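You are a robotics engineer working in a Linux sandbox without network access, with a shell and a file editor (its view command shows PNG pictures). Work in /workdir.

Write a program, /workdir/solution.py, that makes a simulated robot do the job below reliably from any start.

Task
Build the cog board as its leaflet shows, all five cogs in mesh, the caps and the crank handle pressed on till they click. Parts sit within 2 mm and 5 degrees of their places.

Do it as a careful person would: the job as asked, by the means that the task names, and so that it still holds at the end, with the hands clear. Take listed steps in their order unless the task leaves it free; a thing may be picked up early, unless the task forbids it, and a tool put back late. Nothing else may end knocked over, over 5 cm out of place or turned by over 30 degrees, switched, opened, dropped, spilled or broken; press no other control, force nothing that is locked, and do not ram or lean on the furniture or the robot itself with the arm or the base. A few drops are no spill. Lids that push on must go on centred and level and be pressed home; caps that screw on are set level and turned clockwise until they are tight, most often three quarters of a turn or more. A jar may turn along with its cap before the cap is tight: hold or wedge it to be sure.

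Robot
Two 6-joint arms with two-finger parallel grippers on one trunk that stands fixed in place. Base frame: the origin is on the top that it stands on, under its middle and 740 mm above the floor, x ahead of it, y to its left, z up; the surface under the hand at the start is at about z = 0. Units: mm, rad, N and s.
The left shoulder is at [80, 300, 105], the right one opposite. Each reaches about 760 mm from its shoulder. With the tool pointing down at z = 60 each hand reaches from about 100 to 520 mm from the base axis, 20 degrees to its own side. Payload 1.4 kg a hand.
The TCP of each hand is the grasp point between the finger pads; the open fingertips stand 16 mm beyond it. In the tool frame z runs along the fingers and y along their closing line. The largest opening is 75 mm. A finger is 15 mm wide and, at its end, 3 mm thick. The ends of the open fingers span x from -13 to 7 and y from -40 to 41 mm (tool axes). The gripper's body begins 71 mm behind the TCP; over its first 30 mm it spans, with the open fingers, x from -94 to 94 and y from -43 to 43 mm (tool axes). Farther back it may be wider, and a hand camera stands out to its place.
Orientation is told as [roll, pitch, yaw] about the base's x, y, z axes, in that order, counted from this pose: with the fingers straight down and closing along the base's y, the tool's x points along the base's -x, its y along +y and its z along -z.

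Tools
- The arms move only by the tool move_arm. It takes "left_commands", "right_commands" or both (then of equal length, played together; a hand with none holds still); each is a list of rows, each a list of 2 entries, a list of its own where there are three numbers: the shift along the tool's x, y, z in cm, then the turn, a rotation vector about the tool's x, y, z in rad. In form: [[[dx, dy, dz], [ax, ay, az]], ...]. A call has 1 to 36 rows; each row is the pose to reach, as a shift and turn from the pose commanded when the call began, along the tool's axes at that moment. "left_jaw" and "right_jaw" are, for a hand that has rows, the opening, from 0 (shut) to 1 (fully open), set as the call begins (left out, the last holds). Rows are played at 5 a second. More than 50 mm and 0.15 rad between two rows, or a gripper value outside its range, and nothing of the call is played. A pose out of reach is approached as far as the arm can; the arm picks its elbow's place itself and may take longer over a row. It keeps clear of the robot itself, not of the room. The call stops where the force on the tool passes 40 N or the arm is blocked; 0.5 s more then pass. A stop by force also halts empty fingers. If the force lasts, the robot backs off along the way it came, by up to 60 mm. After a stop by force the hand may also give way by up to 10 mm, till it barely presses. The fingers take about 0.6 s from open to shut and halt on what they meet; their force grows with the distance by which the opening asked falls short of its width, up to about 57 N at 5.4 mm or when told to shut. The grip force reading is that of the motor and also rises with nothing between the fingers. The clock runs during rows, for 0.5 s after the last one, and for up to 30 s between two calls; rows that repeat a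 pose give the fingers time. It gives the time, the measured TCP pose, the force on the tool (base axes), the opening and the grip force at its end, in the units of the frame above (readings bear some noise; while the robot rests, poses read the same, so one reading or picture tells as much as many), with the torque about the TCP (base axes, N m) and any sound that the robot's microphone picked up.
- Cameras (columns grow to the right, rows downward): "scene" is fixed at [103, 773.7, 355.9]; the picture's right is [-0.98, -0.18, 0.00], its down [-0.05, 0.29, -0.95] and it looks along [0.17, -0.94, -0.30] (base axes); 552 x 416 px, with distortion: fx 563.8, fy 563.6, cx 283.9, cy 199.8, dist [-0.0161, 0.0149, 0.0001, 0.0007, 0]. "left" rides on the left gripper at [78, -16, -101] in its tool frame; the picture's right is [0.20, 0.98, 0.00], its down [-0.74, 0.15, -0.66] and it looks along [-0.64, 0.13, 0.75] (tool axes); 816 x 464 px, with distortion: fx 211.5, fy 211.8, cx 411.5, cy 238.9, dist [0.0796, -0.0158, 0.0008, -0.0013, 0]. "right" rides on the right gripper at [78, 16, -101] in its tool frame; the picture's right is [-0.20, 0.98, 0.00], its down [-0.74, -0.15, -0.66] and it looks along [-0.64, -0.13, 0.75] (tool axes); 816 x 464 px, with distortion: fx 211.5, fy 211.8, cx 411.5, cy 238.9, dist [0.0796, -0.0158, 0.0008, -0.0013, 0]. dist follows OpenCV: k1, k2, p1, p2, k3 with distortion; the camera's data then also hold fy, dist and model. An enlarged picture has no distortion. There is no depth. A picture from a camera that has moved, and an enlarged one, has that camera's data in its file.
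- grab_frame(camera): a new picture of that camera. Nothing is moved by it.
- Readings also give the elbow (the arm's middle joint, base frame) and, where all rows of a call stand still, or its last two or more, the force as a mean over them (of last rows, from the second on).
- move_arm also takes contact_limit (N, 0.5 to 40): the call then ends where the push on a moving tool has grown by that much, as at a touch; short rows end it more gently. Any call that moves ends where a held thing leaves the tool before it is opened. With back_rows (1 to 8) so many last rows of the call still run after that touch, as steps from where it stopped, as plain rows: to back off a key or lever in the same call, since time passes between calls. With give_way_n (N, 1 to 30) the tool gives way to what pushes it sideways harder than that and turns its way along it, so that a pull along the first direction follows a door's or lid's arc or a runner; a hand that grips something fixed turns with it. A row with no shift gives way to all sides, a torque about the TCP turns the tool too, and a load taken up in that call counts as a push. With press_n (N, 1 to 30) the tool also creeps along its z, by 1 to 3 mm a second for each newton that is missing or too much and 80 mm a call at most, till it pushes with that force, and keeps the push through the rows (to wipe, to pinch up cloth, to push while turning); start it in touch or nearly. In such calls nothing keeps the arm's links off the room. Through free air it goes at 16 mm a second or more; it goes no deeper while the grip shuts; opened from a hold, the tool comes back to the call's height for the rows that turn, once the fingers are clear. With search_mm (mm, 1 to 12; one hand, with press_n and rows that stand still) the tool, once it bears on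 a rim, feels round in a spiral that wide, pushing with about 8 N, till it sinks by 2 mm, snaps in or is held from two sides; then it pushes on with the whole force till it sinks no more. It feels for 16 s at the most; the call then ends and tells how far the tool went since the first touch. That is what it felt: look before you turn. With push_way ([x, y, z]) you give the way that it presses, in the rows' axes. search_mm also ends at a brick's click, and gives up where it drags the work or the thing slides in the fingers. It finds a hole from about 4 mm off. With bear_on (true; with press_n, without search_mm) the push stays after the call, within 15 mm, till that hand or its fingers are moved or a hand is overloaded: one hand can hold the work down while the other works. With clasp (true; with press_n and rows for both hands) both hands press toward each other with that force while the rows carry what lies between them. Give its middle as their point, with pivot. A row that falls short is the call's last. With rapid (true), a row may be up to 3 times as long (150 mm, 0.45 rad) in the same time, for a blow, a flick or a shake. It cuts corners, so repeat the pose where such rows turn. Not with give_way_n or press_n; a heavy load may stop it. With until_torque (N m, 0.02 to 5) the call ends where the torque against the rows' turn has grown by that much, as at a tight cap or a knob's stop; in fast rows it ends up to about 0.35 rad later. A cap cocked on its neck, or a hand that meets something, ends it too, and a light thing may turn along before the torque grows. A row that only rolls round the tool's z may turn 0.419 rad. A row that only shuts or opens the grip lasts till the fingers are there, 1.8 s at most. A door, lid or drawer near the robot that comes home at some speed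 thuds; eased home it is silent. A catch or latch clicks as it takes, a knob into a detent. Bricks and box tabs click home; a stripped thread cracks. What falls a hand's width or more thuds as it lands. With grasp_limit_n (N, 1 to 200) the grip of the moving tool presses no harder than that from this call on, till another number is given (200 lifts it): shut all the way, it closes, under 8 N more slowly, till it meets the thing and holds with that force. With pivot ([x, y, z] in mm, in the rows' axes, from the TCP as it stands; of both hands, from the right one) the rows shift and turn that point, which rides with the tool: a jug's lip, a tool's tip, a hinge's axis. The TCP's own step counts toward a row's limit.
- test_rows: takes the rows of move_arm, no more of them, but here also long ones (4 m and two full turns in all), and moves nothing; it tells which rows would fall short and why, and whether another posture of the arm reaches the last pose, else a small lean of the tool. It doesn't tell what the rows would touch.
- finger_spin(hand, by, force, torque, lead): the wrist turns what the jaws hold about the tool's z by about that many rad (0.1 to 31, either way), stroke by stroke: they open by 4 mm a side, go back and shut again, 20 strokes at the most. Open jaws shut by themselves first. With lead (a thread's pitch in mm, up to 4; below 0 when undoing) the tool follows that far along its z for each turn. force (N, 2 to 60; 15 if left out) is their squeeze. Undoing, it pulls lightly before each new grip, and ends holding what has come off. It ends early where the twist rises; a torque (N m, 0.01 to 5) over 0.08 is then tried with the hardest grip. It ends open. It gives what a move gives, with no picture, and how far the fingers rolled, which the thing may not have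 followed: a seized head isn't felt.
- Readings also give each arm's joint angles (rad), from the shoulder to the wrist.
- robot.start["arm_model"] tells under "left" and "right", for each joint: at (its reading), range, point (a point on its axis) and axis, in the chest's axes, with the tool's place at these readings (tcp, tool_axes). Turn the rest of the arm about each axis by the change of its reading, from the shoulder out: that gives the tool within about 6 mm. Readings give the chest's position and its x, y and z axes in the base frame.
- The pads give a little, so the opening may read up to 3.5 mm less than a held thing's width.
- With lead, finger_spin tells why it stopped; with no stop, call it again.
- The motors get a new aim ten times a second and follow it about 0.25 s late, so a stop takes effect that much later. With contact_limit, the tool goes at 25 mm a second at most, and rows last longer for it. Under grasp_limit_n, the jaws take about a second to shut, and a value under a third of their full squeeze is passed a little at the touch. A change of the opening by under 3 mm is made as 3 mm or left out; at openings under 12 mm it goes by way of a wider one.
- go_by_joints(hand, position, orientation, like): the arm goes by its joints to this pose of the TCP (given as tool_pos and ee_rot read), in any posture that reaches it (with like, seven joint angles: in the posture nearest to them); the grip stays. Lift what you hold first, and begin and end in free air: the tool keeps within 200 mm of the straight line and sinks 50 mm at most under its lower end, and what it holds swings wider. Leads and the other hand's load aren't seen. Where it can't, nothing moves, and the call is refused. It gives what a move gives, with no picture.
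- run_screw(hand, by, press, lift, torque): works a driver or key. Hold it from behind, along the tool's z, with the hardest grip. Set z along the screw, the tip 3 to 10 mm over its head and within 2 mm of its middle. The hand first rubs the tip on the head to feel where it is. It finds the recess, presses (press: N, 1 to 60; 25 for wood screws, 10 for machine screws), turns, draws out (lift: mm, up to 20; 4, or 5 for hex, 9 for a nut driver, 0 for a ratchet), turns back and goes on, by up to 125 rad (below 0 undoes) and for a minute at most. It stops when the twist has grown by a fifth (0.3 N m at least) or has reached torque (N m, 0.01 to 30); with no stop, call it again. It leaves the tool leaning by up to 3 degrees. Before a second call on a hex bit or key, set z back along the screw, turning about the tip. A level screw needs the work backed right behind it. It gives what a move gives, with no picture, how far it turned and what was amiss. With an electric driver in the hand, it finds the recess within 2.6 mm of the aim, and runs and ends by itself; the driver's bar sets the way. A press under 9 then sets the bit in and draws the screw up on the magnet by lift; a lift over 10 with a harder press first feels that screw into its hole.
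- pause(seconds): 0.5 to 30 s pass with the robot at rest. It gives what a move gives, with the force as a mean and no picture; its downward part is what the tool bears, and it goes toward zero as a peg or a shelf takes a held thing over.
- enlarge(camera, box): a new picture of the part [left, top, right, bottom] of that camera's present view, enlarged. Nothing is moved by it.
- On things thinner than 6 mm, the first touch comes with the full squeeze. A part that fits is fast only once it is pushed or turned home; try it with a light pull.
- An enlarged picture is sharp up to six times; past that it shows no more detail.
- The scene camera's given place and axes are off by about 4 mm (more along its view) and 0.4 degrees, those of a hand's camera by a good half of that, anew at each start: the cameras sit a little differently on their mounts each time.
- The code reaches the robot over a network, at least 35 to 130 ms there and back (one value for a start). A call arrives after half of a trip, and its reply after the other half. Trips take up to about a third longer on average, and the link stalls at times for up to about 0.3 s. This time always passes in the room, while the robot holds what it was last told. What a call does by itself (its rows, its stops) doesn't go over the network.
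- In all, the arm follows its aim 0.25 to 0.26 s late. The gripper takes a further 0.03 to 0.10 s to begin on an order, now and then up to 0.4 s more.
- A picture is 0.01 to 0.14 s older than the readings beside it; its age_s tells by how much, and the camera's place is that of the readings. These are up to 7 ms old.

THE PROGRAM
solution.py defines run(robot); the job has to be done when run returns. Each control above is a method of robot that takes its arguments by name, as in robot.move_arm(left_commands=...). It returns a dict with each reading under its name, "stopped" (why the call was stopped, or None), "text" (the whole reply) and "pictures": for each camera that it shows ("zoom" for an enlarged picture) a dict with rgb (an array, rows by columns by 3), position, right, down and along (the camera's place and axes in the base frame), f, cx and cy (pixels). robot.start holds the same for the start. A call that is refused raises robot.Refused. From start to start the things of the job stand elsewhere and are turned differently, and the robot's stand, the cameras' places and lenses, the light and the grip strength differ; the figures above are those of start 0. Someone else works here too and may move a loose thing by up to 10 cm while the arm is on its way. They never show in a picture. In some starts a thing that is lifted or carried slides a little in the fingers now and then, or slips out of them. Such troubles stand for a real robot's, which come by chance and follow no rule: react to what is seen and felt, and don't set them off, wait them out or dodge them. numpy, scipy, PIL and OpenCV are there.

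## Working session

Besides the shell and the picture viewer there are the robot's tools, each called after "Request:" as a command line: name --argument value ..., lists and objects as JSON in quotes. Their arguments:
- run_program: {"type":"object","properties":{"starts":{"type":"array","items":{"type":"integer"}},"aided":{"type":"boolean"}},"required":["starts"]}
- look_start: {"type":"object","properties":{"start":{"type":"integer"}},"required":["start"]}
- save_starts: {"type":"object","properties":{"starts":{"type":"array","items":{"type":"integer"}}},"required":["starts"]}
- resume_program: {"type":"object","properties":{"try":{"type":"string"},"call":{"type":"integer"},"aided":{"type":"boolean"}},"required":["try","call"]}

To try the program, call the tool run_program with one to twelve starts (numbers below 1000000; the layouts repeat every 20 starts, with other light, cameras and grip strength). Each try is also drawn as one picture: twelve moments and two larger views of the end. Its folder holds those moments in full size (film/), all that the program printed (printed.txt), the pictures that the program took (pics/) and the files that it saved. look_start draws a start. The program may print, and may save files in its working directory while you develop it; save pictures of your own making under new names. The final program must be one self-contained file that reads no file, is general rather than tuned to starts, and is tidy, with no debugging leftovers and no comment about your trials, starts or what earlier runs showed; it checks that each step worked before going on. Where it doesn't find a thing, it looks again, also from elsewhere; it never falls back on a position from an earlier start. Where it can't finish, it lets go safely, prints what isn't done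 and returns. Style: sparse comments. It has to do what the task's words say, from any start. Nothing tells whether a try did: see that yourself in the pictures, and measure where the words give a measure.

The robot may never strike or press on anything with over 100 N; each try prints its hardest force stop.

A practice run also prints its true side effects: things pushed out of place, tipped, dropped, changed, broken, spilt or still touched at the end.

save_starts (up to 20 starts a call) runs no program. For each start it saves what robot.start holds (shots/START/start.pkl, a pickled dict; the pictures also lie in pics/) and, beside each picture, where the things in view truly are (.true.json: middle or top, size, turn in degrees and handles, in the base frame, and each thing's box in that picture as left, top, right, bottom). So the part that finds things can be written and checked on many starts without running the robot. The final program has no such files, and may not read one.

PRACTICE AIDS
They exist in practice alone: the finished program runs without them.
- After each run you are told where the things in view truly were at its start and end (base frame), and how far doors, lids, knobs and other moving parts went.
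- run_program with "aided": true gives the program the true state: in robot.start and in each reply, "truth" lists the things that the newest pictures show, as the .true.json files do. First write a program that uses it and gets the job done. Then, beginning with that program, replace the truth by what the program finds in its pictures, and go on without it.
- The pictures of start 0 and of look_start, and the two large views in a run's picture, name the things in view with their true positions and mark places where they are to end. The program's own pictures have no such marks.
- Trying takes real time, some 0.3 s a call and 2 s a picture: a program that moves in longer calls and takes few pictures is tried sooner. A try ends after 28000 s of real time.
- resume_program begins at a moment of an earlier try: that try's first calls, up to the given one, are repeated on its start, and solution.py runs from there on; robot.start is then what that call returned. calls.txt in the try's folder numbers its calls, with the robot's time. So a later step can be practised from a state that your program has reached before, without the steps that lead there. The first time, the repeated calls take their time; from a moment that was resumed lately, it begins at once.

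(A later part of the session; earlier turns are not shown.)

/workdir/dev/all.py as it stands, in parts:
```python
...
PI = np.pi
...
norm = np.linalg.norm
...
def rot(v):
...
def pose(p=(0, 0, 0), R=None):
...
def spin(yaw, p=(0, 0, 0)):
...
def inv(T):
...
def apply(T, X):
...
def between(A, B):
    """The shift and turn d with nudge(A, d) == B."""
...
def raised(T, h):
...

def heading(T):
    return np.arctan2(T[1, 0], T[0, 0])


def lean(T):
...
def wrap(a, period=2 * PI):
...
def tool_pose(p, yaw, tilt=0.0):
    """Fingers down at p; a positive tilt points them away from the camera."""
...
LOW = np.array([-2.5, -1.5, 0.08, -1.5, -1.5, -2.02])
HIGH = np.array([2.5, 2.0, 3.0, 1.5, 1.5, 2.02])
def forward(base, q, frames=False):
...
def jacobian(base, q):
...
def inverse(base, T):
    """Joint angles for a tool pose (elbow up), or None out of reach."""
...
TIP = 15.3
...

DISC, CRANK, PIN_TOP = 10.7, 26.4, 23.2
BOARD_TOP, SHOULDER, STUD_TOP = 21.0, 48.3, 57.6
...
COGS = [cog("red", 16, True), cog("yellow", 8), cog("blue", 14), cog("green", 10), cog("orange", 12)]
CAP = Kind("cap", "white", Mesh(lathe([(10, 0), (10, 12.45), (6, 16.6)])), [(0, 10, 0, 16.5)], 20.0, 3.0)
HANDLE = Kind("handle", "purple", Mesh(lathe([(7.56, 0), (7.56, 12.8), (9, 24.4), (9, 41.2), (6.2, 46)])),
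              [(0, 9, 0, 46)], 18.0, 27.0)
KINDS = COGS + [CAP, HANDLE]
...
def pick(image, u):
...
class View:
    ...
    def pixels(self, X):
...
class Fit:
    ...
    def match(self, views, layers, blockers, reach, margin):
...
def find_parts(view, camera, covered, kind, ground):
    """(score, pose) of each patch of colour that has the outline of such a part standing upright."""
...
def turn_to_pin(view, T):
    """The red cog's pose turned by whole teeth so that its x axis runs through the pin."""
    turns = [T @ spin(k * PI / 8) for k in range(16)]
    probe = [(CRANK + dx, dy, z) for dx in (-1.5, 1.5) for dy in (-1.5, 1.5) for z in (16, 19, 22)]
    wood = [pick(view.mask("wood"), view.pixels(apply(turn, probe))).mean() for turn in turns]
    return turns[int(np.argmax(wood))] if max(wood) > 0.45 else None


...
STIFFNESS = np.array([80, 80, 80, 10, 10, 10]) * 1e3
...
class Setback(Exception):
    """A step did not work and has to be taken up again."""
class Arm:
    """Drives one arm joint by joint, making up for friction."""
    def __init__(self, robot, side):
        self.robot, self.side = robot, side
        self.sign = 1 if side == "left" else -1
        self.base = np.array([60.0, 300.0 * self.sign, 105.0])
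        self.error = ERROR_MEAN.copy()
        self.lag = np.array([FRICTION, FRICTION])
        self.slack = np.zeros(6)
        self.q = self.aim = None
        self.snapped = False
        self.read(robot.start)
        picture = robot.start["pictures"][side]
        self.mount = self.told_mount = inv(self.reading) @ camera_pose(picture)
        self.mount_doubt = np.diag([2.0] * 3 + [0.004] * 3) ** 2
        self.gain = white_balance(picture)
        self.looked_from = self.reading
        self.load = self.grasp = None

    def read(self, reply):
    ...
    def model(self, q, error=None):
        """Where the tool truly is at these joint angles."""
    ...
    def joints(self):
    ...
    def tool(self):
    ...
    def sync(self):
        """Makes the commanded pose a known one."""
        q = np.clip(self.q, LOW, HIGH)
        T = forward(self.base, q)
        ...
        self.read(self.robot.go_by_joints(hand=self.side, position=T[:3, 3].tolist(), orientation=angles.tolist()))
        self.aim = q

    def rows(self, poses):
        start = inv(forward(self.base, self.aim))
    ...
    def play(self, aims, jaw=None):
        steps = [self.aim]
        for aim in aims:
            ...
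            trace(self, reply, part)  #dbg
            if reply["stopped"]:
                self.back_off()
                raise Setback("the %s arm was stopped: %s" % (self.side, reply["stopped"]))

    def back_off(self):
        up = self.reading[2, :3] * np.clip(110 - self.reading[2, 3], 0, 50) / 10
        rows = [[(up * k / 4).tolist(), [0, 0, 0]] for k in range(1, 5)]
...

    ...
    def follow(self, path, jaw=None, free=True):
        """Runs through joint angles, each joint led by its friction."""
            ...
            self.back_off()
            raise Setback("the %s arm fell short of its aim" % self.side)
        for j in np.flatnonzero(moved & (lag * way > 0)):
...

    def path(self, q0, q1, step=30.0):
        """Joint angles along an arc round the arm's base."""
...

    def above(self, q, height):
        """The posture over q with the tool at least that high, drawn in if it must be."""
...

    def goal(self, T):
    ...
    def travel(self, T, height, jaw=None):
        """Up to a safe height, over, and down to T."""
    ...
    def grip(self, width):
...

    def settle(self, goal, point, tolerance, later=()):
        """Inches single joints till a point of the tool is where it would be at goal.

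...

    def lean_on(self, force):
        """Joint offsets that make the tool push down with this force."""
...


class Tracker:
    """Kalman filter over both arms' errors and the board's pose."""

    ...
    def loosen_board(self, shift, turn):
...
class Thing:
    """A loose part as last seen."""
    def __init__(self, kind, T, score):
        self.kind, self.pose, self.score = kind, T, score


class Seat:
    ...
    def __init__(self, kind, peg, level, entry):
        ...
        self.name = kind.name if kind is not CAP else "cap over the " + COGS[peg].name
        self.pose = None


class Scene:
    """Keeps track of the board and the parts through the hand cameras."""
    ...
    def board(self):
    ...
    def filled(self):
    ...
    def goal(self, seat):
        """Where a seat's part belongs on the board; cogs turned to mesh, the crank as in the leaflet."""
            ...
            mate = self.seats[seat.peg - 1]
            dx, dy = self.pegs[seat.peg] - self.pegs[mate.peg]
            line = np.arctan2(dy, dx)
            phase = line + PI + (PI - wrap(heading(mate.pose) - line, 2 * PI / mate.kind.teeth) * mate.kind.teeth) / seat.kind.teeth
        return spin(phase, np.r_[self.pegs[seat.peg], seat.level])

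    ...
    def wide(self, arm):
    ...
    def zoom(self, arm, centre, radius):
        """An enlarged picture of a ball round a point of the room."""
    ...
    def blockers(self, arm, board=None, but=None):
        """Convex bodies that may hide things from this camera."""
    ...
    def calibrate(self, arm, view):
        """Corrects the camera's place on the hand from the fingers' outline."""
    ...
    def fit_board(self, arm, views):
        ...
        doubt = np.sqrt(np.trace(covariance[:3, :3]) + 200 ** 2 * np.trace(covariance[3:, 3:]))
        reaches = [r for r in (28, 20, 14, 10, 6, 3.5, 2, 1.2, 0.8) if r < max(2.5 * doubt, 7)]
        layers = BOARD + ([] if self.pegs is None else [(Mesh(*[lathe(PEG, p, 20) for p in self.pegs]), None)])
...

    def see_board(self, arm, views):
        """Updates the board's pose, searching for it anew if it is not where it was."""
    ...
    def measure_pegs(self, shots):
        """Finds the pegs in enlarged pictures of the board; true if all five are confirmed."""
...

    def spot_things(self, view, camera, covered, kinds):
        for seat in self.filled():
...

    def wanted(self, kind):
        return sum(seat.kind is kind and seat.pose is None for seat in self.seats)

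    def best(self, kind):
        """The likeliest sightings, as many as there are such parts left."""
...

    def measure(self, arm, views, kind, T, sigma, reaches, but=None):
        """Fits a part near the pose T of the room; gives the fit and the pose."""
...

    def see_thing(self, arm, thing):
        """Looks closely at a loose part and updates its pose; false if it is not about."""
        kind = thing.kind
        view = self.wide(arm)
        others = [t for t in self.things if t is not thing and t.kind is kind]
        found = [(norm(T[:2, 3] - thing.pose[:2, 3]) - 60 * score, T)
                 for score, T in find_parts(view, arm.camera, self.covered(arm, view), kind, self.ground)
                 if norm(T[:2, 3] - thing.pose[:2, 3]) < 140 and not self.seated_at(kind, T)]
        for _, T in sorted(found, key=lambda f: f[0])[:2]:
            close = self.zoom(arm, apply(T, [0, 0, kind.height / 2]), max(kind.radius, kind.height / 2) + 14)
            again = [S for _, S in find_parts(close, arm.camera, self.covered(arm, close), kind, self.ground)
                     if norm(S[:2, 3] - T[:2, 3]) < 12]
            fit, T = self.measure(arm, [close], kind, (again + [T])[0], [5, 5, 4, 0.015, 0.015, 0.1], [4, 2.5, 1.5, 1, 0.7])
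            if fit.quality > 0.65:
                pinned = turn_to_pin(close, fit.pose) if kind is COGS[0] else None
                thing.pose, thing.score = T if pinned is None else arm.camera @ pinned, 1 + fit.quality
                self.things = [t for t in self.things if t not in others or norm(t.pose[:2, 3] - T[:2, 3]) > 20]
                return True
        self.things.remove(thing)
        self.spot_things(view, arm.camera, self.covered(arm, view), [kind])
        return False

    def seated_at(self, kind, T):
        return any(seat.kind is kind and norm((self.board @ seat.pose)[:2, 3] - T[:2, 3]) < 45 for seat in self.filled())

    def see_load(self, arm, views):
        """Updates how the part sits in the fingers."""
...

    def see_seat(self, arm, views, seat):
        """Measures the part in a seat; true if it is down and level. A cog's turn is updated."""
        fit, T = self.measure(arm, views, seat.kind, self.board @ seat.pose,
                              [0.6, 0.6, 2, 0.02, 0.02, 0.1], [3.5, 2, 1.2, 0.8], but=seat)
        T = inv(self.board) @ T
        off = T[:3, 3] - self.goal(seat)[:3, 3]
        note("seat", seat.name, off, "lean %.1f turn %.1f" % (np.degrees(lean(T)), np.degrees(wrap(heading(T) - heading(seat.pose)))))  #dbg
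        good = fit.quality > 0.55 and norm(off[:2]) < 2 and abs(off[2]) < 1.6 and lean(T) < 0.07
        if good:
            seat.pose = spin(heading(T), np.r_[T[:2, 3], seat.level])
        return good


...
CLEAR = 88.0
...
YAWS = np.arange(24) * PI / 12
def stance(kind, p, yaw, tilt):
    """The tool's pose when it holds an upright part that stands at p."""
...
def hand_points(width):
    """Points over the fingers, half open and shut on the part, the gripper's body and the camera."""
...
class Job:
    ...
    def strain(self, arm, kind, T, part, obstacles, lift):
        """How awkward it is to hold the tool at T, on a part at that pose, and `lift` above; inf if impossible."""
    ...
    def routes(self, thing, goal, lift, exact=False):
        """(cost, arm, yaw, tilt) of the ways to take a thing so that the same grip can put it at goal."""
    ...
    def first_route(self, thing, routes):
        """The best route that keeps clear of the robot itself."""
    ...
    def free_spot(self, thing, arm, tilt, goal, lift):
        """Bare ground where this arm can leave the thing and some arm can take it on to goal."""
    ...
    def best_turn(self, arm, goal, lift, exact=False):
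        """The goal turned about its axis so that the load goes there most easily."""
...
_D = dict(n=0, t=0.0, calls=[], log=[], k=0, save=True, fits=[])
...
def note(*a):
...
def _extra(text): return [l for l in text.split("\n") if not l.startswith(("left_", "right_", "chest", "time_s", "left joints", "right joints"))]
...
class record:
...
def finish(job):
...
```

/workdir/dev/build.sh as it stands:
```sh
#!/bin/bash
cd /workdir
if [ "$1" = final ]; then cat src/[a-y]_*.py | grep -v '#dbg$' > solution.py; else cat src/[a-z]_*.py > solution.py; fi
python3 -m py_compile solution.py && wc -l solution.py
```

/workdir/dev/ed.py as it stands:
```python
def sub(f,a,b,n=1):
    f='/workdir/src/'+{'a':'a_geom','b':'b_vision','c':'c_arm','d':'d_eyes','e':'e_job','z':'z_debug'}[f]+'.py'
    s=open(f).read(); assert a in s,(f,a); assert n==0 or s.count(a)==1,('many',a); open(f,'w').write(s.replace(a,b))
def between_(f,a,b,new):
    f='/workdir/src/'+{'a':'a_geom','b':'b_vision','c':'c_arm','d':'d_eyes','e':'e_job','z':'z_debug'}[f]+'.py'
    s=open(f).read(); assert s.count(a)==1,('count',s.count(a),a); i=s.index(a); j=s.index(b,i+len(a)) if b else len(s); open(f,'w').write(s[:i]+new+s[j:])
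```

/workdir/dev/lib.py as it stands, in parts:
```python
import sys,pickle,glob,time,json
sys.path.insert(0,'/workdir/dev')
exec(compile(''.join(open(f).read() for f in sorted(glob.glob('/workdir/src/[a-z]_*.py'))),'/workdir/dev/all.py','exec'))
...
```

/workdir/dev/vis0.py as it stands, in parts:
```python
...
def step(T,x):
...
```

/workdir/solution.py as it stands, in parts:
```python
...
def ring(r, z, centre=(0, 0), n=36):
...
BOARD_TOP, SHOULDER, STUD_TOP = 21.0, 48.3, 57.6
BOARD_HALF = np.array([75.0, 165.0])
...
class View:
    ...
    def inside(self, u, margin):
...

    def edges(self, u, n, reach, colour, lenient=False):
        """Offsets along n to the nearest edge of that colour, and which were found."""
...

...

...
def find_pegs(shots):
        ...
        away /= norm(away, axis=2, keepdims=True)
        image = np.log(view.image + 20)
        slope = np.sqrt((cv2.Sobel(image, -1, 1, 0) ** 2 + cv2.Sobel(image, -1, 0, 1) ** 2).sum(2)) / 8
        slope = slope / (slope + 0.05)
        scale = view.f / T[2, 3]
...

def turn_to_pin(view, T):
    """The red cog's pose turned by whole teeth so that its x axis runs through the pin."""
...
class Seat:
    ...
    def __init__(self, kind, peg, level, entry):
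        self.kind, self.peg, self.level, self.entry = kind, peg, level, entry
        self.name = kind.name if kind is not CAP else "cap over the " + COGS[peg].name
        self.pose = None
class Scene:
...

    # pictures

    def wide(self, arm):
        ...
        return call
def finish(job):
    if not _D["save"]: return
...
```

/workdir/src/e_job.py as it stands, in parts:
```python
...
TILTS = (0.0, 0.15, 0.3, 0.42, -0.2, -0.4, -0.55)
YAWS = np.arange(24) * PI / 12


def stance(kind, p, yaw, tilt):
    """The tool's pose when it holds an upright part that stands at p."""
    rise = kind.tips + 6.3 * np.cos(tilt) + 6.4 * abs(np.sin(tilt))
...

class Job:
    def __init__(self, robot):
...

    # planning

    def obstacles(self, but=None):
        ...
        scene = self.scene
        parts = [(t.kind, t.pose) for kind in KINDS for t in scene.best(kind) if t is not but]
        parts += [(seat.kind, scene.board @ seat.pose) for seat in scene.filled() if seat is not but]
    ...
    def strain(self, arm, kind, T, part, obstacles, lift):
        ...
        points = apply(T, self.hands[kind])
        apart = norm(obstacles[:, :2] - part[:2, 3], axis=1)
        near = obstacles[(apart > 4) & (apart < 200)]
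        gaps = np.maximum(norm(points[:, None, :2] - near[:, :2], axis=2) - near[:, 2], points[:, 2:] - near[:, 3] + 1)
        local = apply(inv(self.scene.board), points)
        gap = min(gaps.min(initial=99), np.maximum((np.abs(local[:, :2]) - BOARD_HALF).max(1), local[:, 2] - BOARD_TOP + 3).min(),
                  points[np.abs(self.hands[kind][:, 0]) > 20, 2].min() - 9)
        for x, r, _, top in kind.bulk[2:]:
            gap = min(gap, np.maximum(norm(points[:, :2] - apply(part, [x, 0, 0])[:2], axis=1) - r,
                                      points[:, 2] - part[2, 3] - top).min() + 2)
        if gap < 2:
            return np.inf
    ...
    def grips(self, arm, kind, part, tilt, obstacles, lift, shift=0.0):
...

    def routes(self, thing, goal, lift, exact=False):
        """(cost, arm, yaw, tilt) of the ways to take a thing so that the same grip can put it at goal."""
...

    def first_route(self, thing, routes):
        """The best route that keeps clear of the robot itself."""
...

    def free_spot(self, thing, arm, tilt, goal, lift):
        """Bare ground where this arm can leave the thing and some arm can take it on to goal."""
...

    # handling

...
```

```bash
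cd /workdir/dev && cat > /tmp/ed1.py <<'EOF'
import sys; sys.path.insert(0,'/workdir/dev')
from ed import *
sub('b','DISC, CRANK, PIN_TOP = 10.7, 26.4, 23.2','DISC, CRANK, PIN_TOP = 10.7, 26.4, 22.6')
sub('b','[(7.56, 0), (7.56, 12.8), (9, 24.4), (9, 41.2), (6.2, 46)]','[(7.6, 0), (7.6, 12.4), (9, 23.7), (9, 41.7), (6, 46)]')
between_('b','    wood = [pick(view.mask("wood"), view.pixels(apply(turn, probe)))',None,
'''    wood = view.mask("wood") - 0.5 * view.mask("red")
    return max(turns, key=lambda turn: pick(wood, view.pixels(apply(turn, probe))).mean())
''')

# arm
sub('c','''            if reply["stopped"]:
                self.back_off()
                raise''','''            if reply["stopped"]:
                self.aim, self.synced = self.q, False
                raise''')
sub('c','''        self.aim = q

    def rows''','''        self.aim, self.synced = q, True

    def rows''')
sub('c','self.snapped = False\n        self.read','self.snapped = self.synced = False\n        self.read')
sub('c','np.clip(110 - self.reading[2, 3], 0, 50)','np.clip(120 - self.reading[2, 3], 0, 70)')
sub('c','''            self.back_off()
            raise Setback("the %s arm fell short''','''            raise Setback("the %s arm fell short''')
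between_('c','    def path(self, q0, q1, step=30.0):','    def above(','''    def path(self, q0, q1, step):
        """Joint angles along a straight line, bent out where it comes near the arm's base."""
        a, b = (forward(self.base, q)[:3, 3] - self.base for q in (q0, q1))
        nearest = min(norm(a[:2]), norm(b[:2]), 240)
        n = int(max(norm(b - a) / step, np.abs(q1 - q0).max() / 0.13)) + 1
        out = []
        for s in np.arange(1, n + 1) / n:
            plain, p = q0 + (q1 - q0) * s, a + (b - a) * s
            p[:2] *= max(nearest / norm(p[:2]), 1)
            T = forward(self.base, plain)
            swing = bearing(p) - bearing(T[:3, 3] - self.base)
            q = inverse(self.base, pose(self.base + p, rot([0, 0, swing]) @ T[:3, :3]))
            out.append(plain if q is None else np.clip(q, LOW, HIGH))
        return out

''')
sub('a','''def heading(T):
    return np.arctan2(T[1, 0], T[0, 0])
''','''def bearing(v):
    return np.arctan2(v[1], v[0])


def heading(T):
    return bearing(T[:, 0])
''')
sub('c','''    def settle(self, goal''','''    def holds(self, kind):
        return -4.5 < self.width - kind.width < 1.5

    def settle(self, goal''')
between_('c','    def lean_on(self, force):','class Tracker','''    def dip(self, goal):
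        """Sinks by the shoulder joint alone, so that the other joints stay as they were settled."""
        for extra in (0.003, 0.009, 0.015, 0.021):
            left = goal[1] - self.joints[1]
            if left < 0.002:
                return
            self.play([self.q + np.eye(6)[1] * ((left + extra) * share + self.lag[0, 1])
                       for share in (0.3, 0.6, 1, 1)])
            note("dipped", "%.1f" % ((goal[1] - self.joints[1]) * 1000), self.force)  #dbg

    def push(self, force):
        """Leans straight down with this force, as far as the joints' springs allow."""
        offset = jacobian(self.base, self.q).T @ [0, 0, -force, 0, 0, 0] / STIFFNESS
        sunk = norm((forward(self.base, self.q + offset) - self.reading)[:3, 3])
        aim = self.q + offset * min(135 / sunk, 1)
        self.play([(self.aim + aim) / 2, aim, aim])


''')

# eyes
sub('d','''        self.kind, self.pose, self.score = kind, T, score
''','''        self.kind, self.pose, self.score, self.sightings = kind, T, score, 1

    @property
    def belief(self):
        """Far sightings count less: the leaflet behind the board shows the parts too."""
        return self.score + 0.08 * min(self.sightings - 1, 2) - max(self.pose[0, 3] - 470, 0) / 300
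''')
sub('d','''        self.pose = None


class Scene''','''        self.pose, self.done = None, False


class Scene''')
sub('d','''            dx, dy = self.pegs[seat.peg] - self.pegs[mate.peg]
            line = np.arctan2(dy, dx)
            phase = line + PI + (PI - wrap(heading(mate.pose) - line, 2 * PI / mate.kind.teeth) * mate.kind.teeth) / seat.kind.teeth
''','''            line = bearing(self.pegs[seat.peg] - self.pegs[mate.peg])
            phase = line + PI + (PI - wrap((heading(mate.pose) - line) * mate.kind.teeth)) / seat.kind.teeth
''')
sub('d','''        reaches = [r for r in (28, 20, 14, 10, 6, 3.5, 2, 1.2, 0.8) if r < max(2.5 * doubt, 7)]''',
'''        reaches = [r for r in (70, 50, 50, 40, 28, 20, 14, 10, 6, 3.5, 2, 1.2, 0.8) if r < max(2.2 * doubt, 7)]''')
between_('d','    def spot_things(','    def wanted(','''    def spot_things(self, arm, joints, view, covered):
        camera = arm.model(joints) @ arm.mount
        for seat in self.filled():
            mask = seat.kind.mesh.mask(view, inv(camera) @ self.board @ seat.pose)
            covered = covered | cv2.dilate(mask, np.ones((5, 5), np.uint8))
        for kind in filter(self.wanted, KINDS):
            for score, T in find_parts(view, camera, covered, kind, self.ground):
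                same = [t for t in self.things if t.kind is kind and apart(t.pose, T) < 25]
                if not same:
                    self.things.append(Thing(kind, T, score))
                    continue
                same[0].sightings += score > 0.65 and apart(same[0].pose, T) < 12
                if score > same[0].score:
                    same[0].pose, same[0].score = T, score

''')
between_('d','    def best(self, kind):','    def measure(self','''    def best(self, kind, least=0.72):
        """The likeliest sightings, at most as many as there are such parts left."""
        found = [t for t in self.things if t.kind is kind and t.belief > least]
        return sorted(found, key=lambda t: -t.belief)[:self.wanted(kind)]

''')
sub('a','''def bearing(v):''','''def apart(A, B):
    return norm(A[:2, 3] - B[:2, 3])


def bearing(v):''')
between_('d','    def see_thing(self, arm, thing):','    def see_load(','''    def see_thing(self, arm, thing):
        """Looks closely at a loose part and updates its pose; false if it is not about."""
        kind, view = thing.kind, self.wide(arm)
        covered = self.covered(arm, view)
        self.spot_things(arm, arm.joints, view, covered)
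        self.things.remove(thing)
        found = [(apart(T, thing.pose) - 60 * score, T)
                 for score, T in find_parts(view, arm.camera, covered, kind, self.ground)
                 if apart(T, thing.pose) < 140 and not self.seated_at(kind, T)]
        for _, T in sorted(found, key=lambda f: f[0])[:2]:
            close = self.zoom(arm, apply(T, [0, 0, kind.height / 2]), max(kind.radius, kind.height / 2) + 14)
            again = [S for _, S in find_parts(close, arm.camera, self.covered(arm, close), kind, self.ground)
                     if apart(S, T) < 12]
            fit, T = self.measure(arm, [close], kind, (again + [T])[0],
                                  [5, 5, 4, 0.015, 0.015, 0.1], [4, 2.5, 1.5, 1, 0.7])
            if fit.quality > 0.65:
                thing.pose = arm.camera @ turn_to_pin(close, fit.pose) if kind is COGS[0] else T
                thing.score = 1 + fit.quality
                self.things = [t for t in self.things if t.kind is not kind or apart(t.pose, T) > 18] + [thing]
                return True
        return False

    def seated_at(self, kind, T):
        return any(seat.kind is kind and apart(self.board @ seat.pose, T) < 45 for seat in self.filled())

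''')
between_('d','    def see_seat(self',None,'''    def see_seat(self, arm, views, seat):
        """Measures the part in a seat; true if it is down and level. A cog's turn is updated."""
        fit, T = self.measure(arm, views, seat.kind, self.board @ seat.pose,
                              [0.6, 0.6, 2, 0.02, 0.02, 0.1], [3.5, 2, 1.2, 0.8], but=seat)
        T = inv(self.board) @ T
        off = T[:3, 3] - self.goal(seat)[:3, 3]
        note("seat", seat.name, off, "lean %.1f turn %.1f" % (np.degrees(lean(T)), np.degrees(wrap(heading(T) - heading(seat.pose)))))  #dbg
        good = fit.quality > 0.55 and norm(off[:2]) < 2 and abs(off[2]) < 3 and lean(T) < 0.08
        if good:
            seat.pose = spin(heading(T), np.r_[T[:2, 3], seat.level])
        return good
''')
EOF
python3 /tmp/ed1.py && python3 - <<'EOF'
import re
s=open('/workdir/src/e_job.py').read()
head=s[:s.index('class Job:')]
plan=s[s.index('    # planning'):s.index('    # handling')]
open('/tmp/head.txt','w').write(head); open('/tmp/plan.txt','w').write(plan)
EOF
cp /workdir/src/e_job.py /tmp/e_job_old.py
```

```text
(no output)
```

```bash
cd /workdir && grep -n "def dip\|def push\|def holds\|def bearing\|def apart\|def belief\|synced" src/*.py; ls -la /tmp/head.txt /tmp/plan.txt /tmp/e_job_old.py; cmp /tmp/e_job_old.py src/e_job.py && echo "e_job unchanged"
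```

```text
src/a_geom.py:56:def apart(A, B):
src/a_geom.py:60:def bearing(v):
src/c_arm.py:33:        self.snapped = self.synced = False
src/c_arm.py:93:        self.aim, self.synced = q, True
src/c_arm.py:115:                self.aim, self.synced = self.q, False
src/c_arm.py:201:    def holds(self, kind):
src/c_arm.py:235:    def dip(self, goal):
src/c_arm.py:245:    def push(self, force):
src/d_eyes.py:12:    def belief(self):
-rw-r--r-- 1 agent agent 22495 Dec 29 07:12 /tmp/e_job_old.py
-rw-r--r-- 1 agent agent   973 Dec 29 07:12 /tmp/head.txt
-rw-r--r-- 1 agent agent  6651 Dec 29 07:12 /tmp/plan.txt
e_job unchanged
```

```bash
cd /workdir && cat > /tmp/body1.txt <<'EOF'
class Job:
    def __init__(self, robot):
        self.robot = robot
        self.arms = [Arm(robot, "left"), Arm(robot, "right")]
        self.scene = Scene(robot, self.arms)
        self.hands = {kind: hand_points(kind.width) for kind in KINDS}
        self.parked = set()
        self.far = 0.0

    # moving about

    def use(self, arm):
        for other in self.arms:
            if other is not arm:
                self.park(other)
        self.parked.discard(arm)

    def station(self, arm, inward):
        """A high viewpoint near the arm's base, swung that many degrees toward the middle."""
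        yaw = -arm.sign * np.radians(inward)
        p = np.r_[arm.base[:2] + 205 * np.array([np.cos(yaw), np.sin(yaw)]), 140]
        arm.travel(tool_pose(p, yaw), self.height(arm), None if arm.load else 75)

    def park(self, arm):
        if arm not in self.parked:
            self.station(arm, -35)
            self.parked.add(arm)

    def height(self, arm):
        """Tool height at which the fingers and their load clear everything."""
        return CLEAR + (max(norm(arm.grasp[:3, 3]), TIP) if arm.load else TIP + 5)

    def hover(self, arm, T, jaw=None):
        self.use(arm)
        height = self.height(arm)
        arm.travel(arm.model(arm.above(arm.goal(T), height)), height, jaw)

    # looking round

    def overview(self, arm, inward):
        scene = self.scene
        self.use(arm)
        self.station(arm, inward)
        view = scene.wide(arm)
        scene.see_board(arm, [view])
        scene.overviews.append((arm, arm.joints, view, scene.covered(arm, view)))
        if scene.pegs is not None:
            scene.spot_things(*scene.overviews[-1])

    def look_round(self, found, swings, near=-1.0):
        """Takes overviews, the arm nearer to y = near first, till found() holds."""
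        for arm in sorted(self.arms, key=lambda arm: abs(arm.base[1] - near)):
            for inward in swings:
                if not found():
                    self.overview(arm, inward)
        return found()

    def study_board(self, arm, y, turn):
        """Looks at the board from over a point of its long axis; gives the views, if they show it."""
        scene = self.scene
        way = (apply(scene.board, [0, y, 0]) - arm.base) * [1, 1, 0]
        p = arm.base + way * np.clip(norm(way) - 10, 190, 390) / norm(way)
        self.use(arm)
        arm.travel(tool_pose([p[0], p[1], 125], bearing(way) + turn, 0.15), self.height(arm), 75)
        wide = scene.wide(arm)
        if not scene.see_board(arm, [wide]):
            return []
        views = [wide, scene.zoom(arm, apply(scene.board, [0, y / 2, 30]), 95)]
        return views if scene.see_board(arm, views) else []

    def survey(self):
        scene, shots = self.scene, []
        for arm in self.arms:
            arm.sync()
            self.park(arm)
        for arm in self.arms:
            scene.calibrate(arm, scene.wide(arm))
            arm.grip(30)
            scene.calibrate(arm, scene.zoom(arm, arm.tool[:3, 3], 32))
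            for inward in SWINGS:
                self.overview(arm, inward)
        if not self.look_round(lambda: scene.board is not None, MORE_SWINGS):
            raise Setback("the board was not found")
        for turn in (0.3, -0.3):
            for arm in self.arms[::-1]:
                for end in (arm.sign, -arm.sign):
                    for view in self.study_board(arm, -60 * end, turn * end)[1:]:
                        shots.append((view, inv(arm.camera) @ scene.board,
                                      scene.covered(arm, view), scene.blockers(arm)))
            if shots and scene.measure_pegs(shots):
                break
        else:
            raise Setback("the pegs were not found")
        for overview in scene.overviews:
            scene.spot_things(*overview)
        self.look_round(lambda: all(len(scene.best(kind)) == scene.wanted(kind) for kind in KINDS), MORE_SWINGS)
        self.far = max([t.pose[0, 3] for kind in KINDS for t in scene.best(kind)] + [scene.board[0, 3] + 100])
        note("things", " | ".join("%s %.2f %d %d" % (t.kind.colour[:3], t.belief, *t.pose[:2, 3]) for t in scene.things if t.belief > 0.55))  #dbg

    def choose(self, seat):
        """The loose part for a seat; caps go to the pegs in their order across the table."""
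        scene, kind = self.scene, seat.kind
        for swings in (SWINGS, MORE_SWINGS):
            self.look_round(lambda: scene.best(kind), swings, self.active().base[1])
        things = sorted(scene.best(kind) or scene.best(kind, 0.5), key=lambda t: t.pose[1, 3])
        if not things:
            raise Setback("no %s was found" % kind.name)
        across = [scene.place(s)[1, 3] for s in scene.seats if s.kind is kind and s.pose is None]
        rank = sum(y < scene.place(seat)[1, 3] for y in across)
        return things[round(rank * (len(things) - 1) / max(len(across) - 1, 1))]

    def active(self):
        return min(self.arms, key=lambda arm: (arm.load is None, arm in self.parked))

EOF
cat > /tmp/body2.txt <<'EOF'
    # handling

    def fetch(self, thing, seat):
        """Picks a thing up, if possible with a grip that can also put it into its seat."""
        scene, kind = self.scene, thing.kind
        for _ in range(4):
            route = self.first_route(thing, self.routes(thing, seat))
            if route is None or route[0] > 12:
                route = self.first_route(thing, self.routes(thing))
            if route is None:
                scene.things.remove(thing)
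                raise Setback("the %s is out of reach" % kind.name)
            _, arm, yaw, tilt = route
            note("route", kind.name, "%.1f" % route[0], arm.side, "%.0f" % np.degrees(yaw), tilt, thing.pose[:3, 3])  #dbg
            before = thing.pose
            self.hover(arm, stance(kind, before[:3, 3], yaw, tilt), kind.width + 14)
            if not scene.see_thing(arm, thing):
                raise Setback("the %s is not where it was" % kind.name)
            moved = between(before, thing.pose)
            T = stance(kind, thing.pose[:3, 3], yaw, tilt)
            free = np.isfinite(self.strain(arm, kind, T, thing.pose, self.obstacles(thing), 30))
            if free and norm(moved[:2]) < 12 and not (seat.exact and abs(moved[5]) > 0.15):
                return self.take(arm, thing, yaw, tilt)
        raise Setback("the %s keeps moving" % kind.name)

    def take(self, arm, thing, yaw, tilt):
        scene, kind = self.scene, thing.kind
        T = stance(kind, thing.pose[:3, 3], yaw, tilt)
        arm.travel(raised(T, 5), T[2, 3] + kind.height - kind.tips + 12)
        view = scene.zoom(arm, apply(thing.pose, [0, 0, kind.height / 2]), max(kind.radius, kind.height / 2) + 10)
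        fit, P = scene.measure(arm, [view], kind, thing.pose, [1.5, 1.5, 1.5, 0.01, 0.01, 0.03], [3.5, 2, 1.2, 0.7])
        if fit.quality < 0.55:
            raise Setback("the %s is not between the fingers" % kind.name)
        thing.pose = P
        T = stance(kind, P[:3, 3], yaw, tilt)
        arm.line(T)
        arm.settle(arm.goal(T), [0, 0, 9], [0.9, 0.9, 1.0, 0.02, 0.02, 0.1])
        grasp = inv(arm.tool) @ P
        arm.grip(0)
        note("grip", kind.name, arm.width, grasp[:3, 3])  #dbg
        if not arm.holds(kind):
            raise Setback("the grip on the %s failed" % kind.name)
        scene.things.remove(thing)
        arm.load, arm.grasp = kind, grasp

    def lower(self, arm, level, turn=0.0):
        """Moves the load straight down to a height, as far as it goes freely."""
        T = raised(spin(heading(arm.held) + turn, arm.held[:3, 3]), level - arm.held[2, 3]) @ inv(arm.grasp)
        arm.follow(arm.path(arm.joints, arm.goal(T), 4), free=False)
        note("lower", "%.1f %.2f" % (level, turn), (inv(self.scene.board) @ arm.held)[:3, 3], "lean %.1f" % np.degrees(lean(arm.held)), arm.force)  #dbg

    def withdraw(self, arm):
        """Eases off, opens if there is a load, and rises clear."""
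        kind, arm.load = arm.load, None
        arm.play([(arm.aim + arm.q) / 2, arm.q])
        if kind:
            arm.grip(kind.width + 10)
        arm.travel(arm.model(arm.above(arm.joints, max(self.height(arm), arm.tool[2, 3] + 25))), arm.tool[2, 3] + 25)
        if not arm.synced:
            arm.sync()

    def set_down(self, arm, seat=None):
        """Leaves the load on bare ground, from where it can go on to the seat if one is given."""
        scene, kind = self.scene, arm.load
        self.overview(arm, 40)
        T = self.free_spot(arm, seat)
        note("spot", T[:3, 3])  #dbg
        arm.travel(raised(T, 15) @ inv(arm.grasp), self.height(arm))
        if scene.see_load(arm, [scene.zoom(arm, apply(arm.held, [0, 0, 12]), kind.radius + 20)]):
            arm.line(raised(T, 8) @ inv(arm.grasp))
        self.lower(arm, -3)
        scene.things.append(Thing(kind, arm.held, 1))
        self.withdraw(arm)

    # putting on

    def sight(self, arm, seat):
        """Measures the board, the load, and the cog that the load has to match."""
        scene, kind = self.scene, seat.kind
        target = apply(scene.place(seat), [0, 0, seat.depth])
        load = apply(arm.held, [0, 0, 8]) if arm.load else target
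        radius = norm(load - target) / 2 + (kind.radius + 22 if kind.teeth else 45 if kind is HANDLE else 26)
        views = [scene.wide(arm), scene.zoom(arm, (load + target) / 2, radius)]
        if arm.load and not scene.see_load(arm, views[1:]):
            raise Setback("the %s cannot be made out in the fingers" % kind.name)
        if not scene.see_board(arm, views):
            raise Setback("the board is not in sight")
        if kind is HANDLE or kind.teeth and seat.peg:
            scene.see_seat(arm, views, scene.seats[max(seat.peg - 1, 0)])

    def line_up(self, arm, seat, target, tolerance):
        """Brings the load, or else the fingertips, down to where the tool pose target() has them."""
        for _ in range(3):
            before = target()
            self.hover(arm, before)
            self.sight(arm, seat)
            if apart(before, target()) < 15:
                break
        for attempt in range(5):
            point = arm.grasp[:3, 3] if arm.load else np.array([0, 0, TIP])
            goal = arm.goal(target())
            ready = arm.model(goal - np.eye(6)[1] * 12 / norm(target()[:2, 3] - arm.base[:2]))
            miss = apply(arm.tool, point) - apply(ready, point)
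            note("miss", miss)  #dbg
            if norm(miss) < 5 + attempt:
                arm.settle(goal, point, tolerance, later=[1])
                note("settled", apply(inv(self.scene.board) @ arm.tool, point), "peg", self.scene.goal(seat)[:2, 3])  #dbg
                arm.dip(goal)
                note("engaged", apply(inv(self.scene.board) @ arm.tool, point))  #dbg
                self.scene.tracker.loosen_board(1, 0.005)
                return
            arm.travel(ready, min(arm.tool[2, 3], ready[2, 3] + 22))
            self.sight(arm, seat)
        raise Setback("the %s could not be lined up" % seat.name)

    def put_on(self, arm, seat):
        scene, kind = self.scene, seat.kind
        self.turned = None

        def target():
            _, T = self.best_turn(arm, scene.place(seat), seat)
            if T is None:
                raise Setback("the %s cannot be put on as it is held" % kind.name)
            return raised(T, seat.depth - 2.5) @ inv(arm.grasp)

        arm.snapped = False
        self.line_up(arm, seat, target, COG_TOLERANCE if kind.teeth else CAP_TOLERANCE)
        if kind.teeth:
            self.slide_down(arm, seat)
        else:
            self.lower(arm, seat.level + 1)
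            self.press(arm, (6, 10))
            if not arm.snapped and arm.held[2, 3] > seat.level + 5:
                raise Setback("the %s missed its pin" % seat.name)
            self.press(arm, (13, 16, 19, 22, 25))
        seat.pose = spin(heading(inv(scene.board) @ arm.held), scene.goal(seat)[:3, 3])
        seat.done = arm.snapped and not kind.teeth
        self.withdraw(arm)
        if kind.teeth:
            views = [scene.wide(arm), scene.zoom(arm, apply(scene.place(seat), [0, 0, 12]), kind.radius + 25)]
            seat.done = scene.see_board(arm, views) and scene.see_seat(arm, views, seat)

    def slide_down(self, arm, seat):
        """Lowers a cog along its peg, rocking it if its teeth land on those of its neighbour."""
        rocks = [-0.26, 0.2, -0.14, 0.07]
        stalls = 0
        while arm.held[2, 3] > seat.level + 0.8:
            z = arm.held[2, 3]
            turn = rocks.pop() if stalls > 1 else 0.0
            self.lower(arm, max(z - 9, seat.level - 2.5), turn)
            stalls = stalls + 1 if z - arm.held[2, 3] < 0.7 else 0
            if stalls and z < seat.level + 5:
                return
            if stalls > 1 and not (rocks and z < seat.level + DISC + 5):
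                raise Setback("the %s does not go down its peg" % seat.name)

    def press(self, arm, forces):
        """Pushes harder and harder till a snap is heard."""
        for force in forces:
            if arm.snapped or not arm.synced:
                return
            try:
                arm.push(force)
            except Setback as trouble:
                print(trouble)
            note("press", force, (inv(self.scene.board) @ (arm.held if arm.load else arm.tool))[:3, 3], arm.force, _extra(arm.text))  #dbg

    def push_home(self, seat):
        """Presses a cap or the handle that is not yet home with the shut fingertips."""
        scene, kind = self.scene, seat.kind

        def tips(yaw, tilt):
            return tool_pose(apply(scene.place(seat), [0, 0, kind.height]), yaw, tilt) @ pose([0, 0, -TIP])

        obstacles = self.obstacles(seat)
        cost, arm, yaw, tilt = min(
            ((self.strain(arm, kind, tips(yaw, tilt), scene.place(seat), obstacles, 25) + 3 * abs(tilt), arm, yaw, tilt)
             for arm in self.arms for yaw in YAWS for tilt in (0, 0.15, -0.2)), key=lambda option: option[0])
        if np.isinf(cost):
            raise Setback("the %s is out of reach" % seat.name)
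        self.hover(arm, tips(yaw, tilt), 0)
        arm.snapped = False
        self.line_up(arm, seat, lambda: tips(yaw, tilt), [0.6, 0.6, 2, 0.02, 0.02, 0.1])
        self.press(arm, (5, 10, 15, 19, 23, 27, 30, 33, 36, 39, 42))
        seat.done = arm.snapped
        self.withdraw(arm)

    def inspect(self, seat):
        """Looks again at a cog that did not seem to sit right; if it does not, it counts as loose."""
        scene = self.scene
        for arm in sorted(self.arms, key=lambda arm: apart(scene.place(seat), pose(arm.base))):
            views = self.study_board(arm, scene.pegs[seat.peg, 1], 0)
            seat.done = bool(views) and scene.see_seat(arm, views, seat)
            if seat.done:
                return
        scene.things.append(Thing(seat.kind, scene.board @ seat.pose, 0.8))
        seat.pose = None

    # the whole job

    def advance(self, seat):
        """Takes the next step toward having a seat filled."""
        arm = self.active()
        if seat.pose is not None:
            (self.inspect if seat.kind.teeth else self.push_home)(seat)
        elif arm.load is None:
            self.fetch(self.choose(seat), seat)
        elif self.best_turn(arm, self.scene.place(seat), seat)[0] > 15:
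            self.set_down(arm, seat)
        else:
            self.put_on(arm, seat)

    def recover(self):
        """Brings the working arm back into free air and finds out whether it still holds its load."""
        arm = self.active()
        if arm.load:
            arm.grip(0)
        if arm.load and not arm.holds(arm.load):
            print("the %s has slipped out" % arm.load.name)
            arm.load = None
        if not arm.load:
            arm.grip(max(arm.width + 5, 34))
        arm.back_off()
        self.parked.discard(arm)

    def persist(self, step, done, setbacks):
        """Repeats a step till done() holds, or too much has gone wrong."""
        troubled = False
        for _ in range(2 * setbacks):
            if done() or not setbacks:
                break
            try:
                if troubled:
                    troubled = False
                    self.recover()
                step()
            except (Setback, self.robot.Refused) as trouble:
                print(trouble)
                note("SETBACK", trouble)  #dbg
                troubled, setbacks = True, setbacks - 1
        return done()

    def let_go(self):
        arm = self.active()
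        if arm.load:
            self.set_down(arm)
        for arm in self.arms:
            self.park(arm)

    def build(self):
        scene = self.scene
        if self.persist(self.survey, lambda: self.far > 0, 3):
            for seat in scene.seats:
                note("=====", seat.name)  #dbg
                if not self.persist(lambda: self.advance(seat), lambda: seat.done, 8):
                    break
        self.persist(self.let_go, lambda: len(self.parked) == 2, 4)
        return [seat.name for seat in scene.seats if not seat.done]


def run(robot):
    robot = record(robot)  #dbg
    _D["job"] = job = Job(robot)  #dbg
    try: missing = job.build()  #dbg
    finally: finish(job)  #dbg
    print("Not done: " + ", ".join(missing) if missing else "The cog board is built.")
EOF
cat /tmp/plan.txt | head -5
```

```text
    # planning

    def obstacles(self, but=None):
        """Upright cylinders (x, y, radius, top) round everything known."""
        scene = self.scene
```

```bash
cd /workdir && cat /tmp/head.txt /tmp/body1.txt /tmp/plan.txt /tmp/body2.txt > src/e_job.py && cat > /tmp/ed2.py <<'EOF'
import sys; sys.path.insert(0,'/workdir/dev')
from ed import *
sub('e','''YAWS = np.arange(24) * PI / 12
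''','''YAWS = np.arange(24) * PI / 12
SWINGS, MORE_SWINGS = (55, 20, -15), (-55, 80, 0, 40)
COG_TOLERANCE = [0.7, 0.7, 2, 0.015, 0.015, 0.02]
CAP_TOLERANCE = [0.35, 0.35, 1.5, 0.015, 0.015, 0.1]
''')
sub('e','''        self.far = 0.0
''','''        self.far = 0.0
        self.troubled = False
''')
sub('e','''        parts = [(t.kind, t.pose) for kind in KINDS for t in scene.best(kind) if t is not but]''',
'''        parts = [(t.kind, t.pose) for t in scene.things if t is not but and t.belief > 0.72 and scene.wanted(t.kind)]''')
sub('e','''        apart = norm(obstacles[:, :2] - part[:2, 3], axis=1)
        near = obstacles[(apart > 4) & (apart < 200)]
        gaps = np.maximum(norm(points[:, None, :2] - near[:, :2], axis=2) - near[:, 2], points[:, 2:] - near[:, 3] + 1)
        local = apply(inv(self.scene.board), points)
        gap = min(gaps.min(initial=99), np.maximum((np.abs(local[:, :2]) - BOARD_HALF).max(1), local[:, 2] - BOARD_TOP + 3).min(),
                  points[np.abs(self.hands[kind][:, 0]) > 20, 2].min() - 9)
        for x, r, _, top in kind.bulk[2:]:
            gap = min(gap, np.maximum(norm(points[:, :2] - apply(part, [x, 0, 0])[:2], axis=1) - r,
                                      points[:, 2] - part[2, 3] - top).min() + 2)
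''','''        distance = norm(obstacles[:, :2] - part[:2, 3], axis=1)
        pins = [(*apply(part, [x, 0, 0])[:2], r - 2, part[2, 3] + top - 1) for x, r, _, top in kind.bulk[2:]]
        near = np.vstack([obstacles[(distance > 4) & (distance < 200)], *pins])
        gaps = np.maximum(norm(points[:, None, :2] - near[:, :2], axis=2) - near[:, 2], points[:, 2:] - near[:, 3] + 1)
        local = apply(inv(self.scene.board), points)
        to_board = np.maximum((np.abs(local[:, :2]) - BOARD_HALF).max(1), local[:, 2] - BOARD_TOP + 3)
        gap = min(gaps.min(initial=99), to_board.min(), points[np.abs(self.hands[kind][:, 0]) > 20, 2].min() - 9)
''')
between_('e','    def routes(self','    def first_route(','''    def routes(self, thing, seat=None):
        """(cost, arm, yaw, tilt) of the ways to take a thing so that the same grip can put it into a seat."""
        kind, obstacles = thing.kind, self.obstacles(thing)
        out = []
        for arm in self.arms:
            for tilt in TILTS:
                costs = self.grips(arm, kind, thing.pose, tilt, obstacles, 30)
                if seat and np.isfinite(costs).any():
                    goal = self.scene.place(seat)
                    put = self.grips(arm, kind, goal, tilt, obstacles, seat.lift, heading(goal) - heading(thing.pose))
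                    easiest = (np.maximum(put, np.roll(put, 1)) if kind.teeth else put).min()
                    costs = costs + (np.minimum(put, easiest + 6) if seat.exact else easiest)
                out += [(cost, arm, yaw, tilt) for cost, yaw in zip(costs, YAWS) if np.isfinite(cost)]
        return sorted(out, key=lambda route: route[0])

''')
between_('e','    def free_spot(self','    # handling','''    def best_turn(self, arm, goal, seat=None):
        """The cost and pose of the goal turned about its axis so that the load goes there most easily."""
        kind, obstacles = arm.load, self.obstacles()
        lift, exact = (seat.lift, seat.exact) if seat else (30, False)
        turns = [goal @ spin(2 * PI * k / (kind.teeth or 36)) for k in range(kind.teeth or 36)]
        costs = [self.strain(arm, kind, T @ inv(arm.grasp), T, obstacles, lift) + 6 * (exact and k > 0)
                 for k, T in enumerate(turns)]
        return min(costs), turns[np.argmin(costs)]

    def free_spot(self, arm, seat):
        """A pose on bare ground for the load, from where some arm can take it on to the seat."""
        scene, kind, obstacles = self.scene, arm.load, self.obstacles()
        spots = np.mgrid[90:420:20, -420:421:20, 2:3].reshape(3, -1).T.astype(float)
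        room = kind.radius + 22
        ok = (norm(spots[:, None, :2] - obstacles[:, :2], axis=2) - obstacles[:, 2]).min(1) > room + 8
        ok &= (np.abs(apply(inv(scene.board), spots)[:, :2]) - BOARD_HALF).max(1) > room
        disc = np.vstack([ring(r, 0, n=40) for r in np.linspace(2, kind.radius + 12, 14)])
        bare = np.zeros(len(spots), bool)
        for looker, joints, view, covered in scene.overviews:
            u = view.pixels(apply(inv(looker.model(joints) @ looker.mount), spots[:, None] + disc))
            smooth = view.slope(0.8) < 0.045
            bare |= (view.inside(u, 2) & (pick(view.valid & (1 - covered) & smooth, u) > 0)).all(1)
        spots = spots[ok & bare]
        users = self.arms if seat else [arm]
        worst = np.max([np.abs(norm(spots[:, :2] - user.base[:2], axis=1) - 300) for user in users], 0)
        options = []
        for p in spots[np.argsort(worst)][:36:3]:
            cost, T = self.best_turn(arm, pose(p))
            if seat and np.isfinite(cost):
                cost += min((route[0] for route in self.routes(Thing(kind, T, 0), seat)), default=np.inf)
            if np.isfinite(cost):
                options.append((cost, T))
        if not options:
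            raise Setback("there is no free place for the %s" % kind.name)
        return min(options, key=lambda option: option[0])[1]

''')
between_('e','        self.turned = None\n','        arm.snapped = False\n        self.line_up(arm, seat, target','''        chosen = heading(inv(scene.board) @ self.best_turn(arm, scene.place(seat), seat)[1])

        def target():
            turn = chosen - heading(scene.goal(seat))
            turn -= wrap(turn, 2 * PI / kind.teeth) if kind.teeth else 0
            return scene.place(seat) @ spin(turn, [0, 0, seat.depth - 2.5]) @ inv(arm.grasp)

''')
between_('e','    def recover(self):','    def let_go(','''    def recover(self, arm):
        """Brings an arm back into free air and finds out whether it still holds its load."""
        if arm.load:
            arm.grip(0)
            if not arm.holds(arm.load):
                print("the %s has slipped out" % arm.load.name)
                arm.load = None
        if not arm.load:
            arm.grip(max(arm.width + 5, 34))
        arm.back_off()
        self.station(arm, np.clip(-arm.sign * np.degrees(arm.q[0]), -55, 70))

    def persist(self, step, done, setbacks):
        """Repeats a step till done() holds, or too much has gone wrong."""
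        for _ in range(3 * setbacks):
            if done() or not setbacks:
                break
            try:
                for arm in self.arms:
                    if self.troubled and arm not in self.parked:
                        self.recover(arm)
                self.troubled = False
                step()
            except (Setback, self.robot.Refused) as trouble:
                print(trouble)
                note("SETBACK", trouble)  #dbg
                self.troubled, setbacks = True, setbacks - 1
        return done()

''')
between_('e','def run(robot):',None,'''def run(robot):
    missing = Job(robot).build()
    print("Not done: " + ", ".join(missing) if missing else "The cog board is built.")
''')
sub('c','''    @property
    def camera(self):''','''    @property
    def held(self):
        return self.tool @ self.grasp

    @property
    def camera(self):''')
sub('d','''        self.kind, self.peg, self.level, self.entry = kind, peg, level, entry
''','''        self.kind, self.peg, self.level = kind, peg, level
        self.depth = entry - level
        self.lift = self.depth + 22
        self.exact = kind is COGS[0]
''')
sub('d','''    # pictures
''','''    def place(self, seat):
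        return self.board @ self.goal(seat)

    # pictures
''')
sub('d','''                self.things = [t for t in self.things if t.kind is not kind or apart(t.pose, T) > 18] + [thing]''',
'''                self.things = [t for t in self.things
                               if t.kind is not kind or self.wanted(kind) > 1 and apart(t.pose, T) > 18] + [thing]''')
sub('d','''        T = inv(self.board) @ T
        off =''','''        if seat.exact:
            T = arm.camera @ turn_to_pin(views[-1], fit.pose, 1.0)
        T = inv(self.board) @ T
        off =''')
between_('b','def turn_to_pin(',None,'''def turn_to_pin(view, T, trust=0.0):
    """The red cog's pose turned by whole teeth so that its x axis runs through the pin."""
    turns = [T @ spin(k * PI / 8) for k in range(16)]
    probe = [(CRANK + dx, dy, z) for dx in (-1.5, 1.5) for dy in (-1.5, 1.5) for z in (15, 17.5, 20)]
    wood = view.mask("wood") - 0.5 * view.mask("red")
    scores = [pick(wood, view.pixels(apply(turn, probe))).mean() for turn in turns]
    scores[0] += trust
    note("pin", np.argmax(scores), np.sort(scores)[-3:])  #dbg
    return turns[np.argmax(scores)]
''')
sub('b','''    def edges(self, u''','''    def slope(self, blur=0):
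        """How fast the colour changes, in shares of the brightness per pixel."""
        image = np.log(self.image + 20)
        image = cv2.GaussianBlur(image, (0, 0), blur) if blur else image
        return np.sqrt((cv2.Sobel(image, -1, 1, 0) ** 2 + cv2.Sobel(image, -1, 0, 1) ** 2).sum(2)) / 8

    def edges(self, u''')
sub('b','''        image = np.log(view.image + 20)
        slope = np.sqrt((cv2.Sobel(image, -1, 1, 0) ** 2 + cv2.Sobel(image, -1, 0, 1) ** 2).sum(2)) / 8
''','''        slope = view.slope()
''')
between_('z','def finish(job):',None,'''_run = run
def run(robot):
    try: _run(record(robot))
    finally:
        if _D["save"]:
            open("log.txt", "w").write("\\n".join(_D["log"]) + "\\n")
            _pk.dump((_D["start"], _D["calls"]), open("rec.pkl", "wb"))
            _pk.dump(_D["fits"], open("fits.pkl", "wb"))
            print("calls", _D["n"], "cpu %.0f" % _tm.process_time())
''')
EOF
python3 /tmp/ed2.py && dev/build.sh && python3 -m pyflakes solution.py 2>/dev/null; df -h /workdir | tail -1; du -sh runs/012_start8
```

```text
1723 solution.py
/dev/vda        252G  2.9G   79G   4% /
142M	runs/012_start8
```

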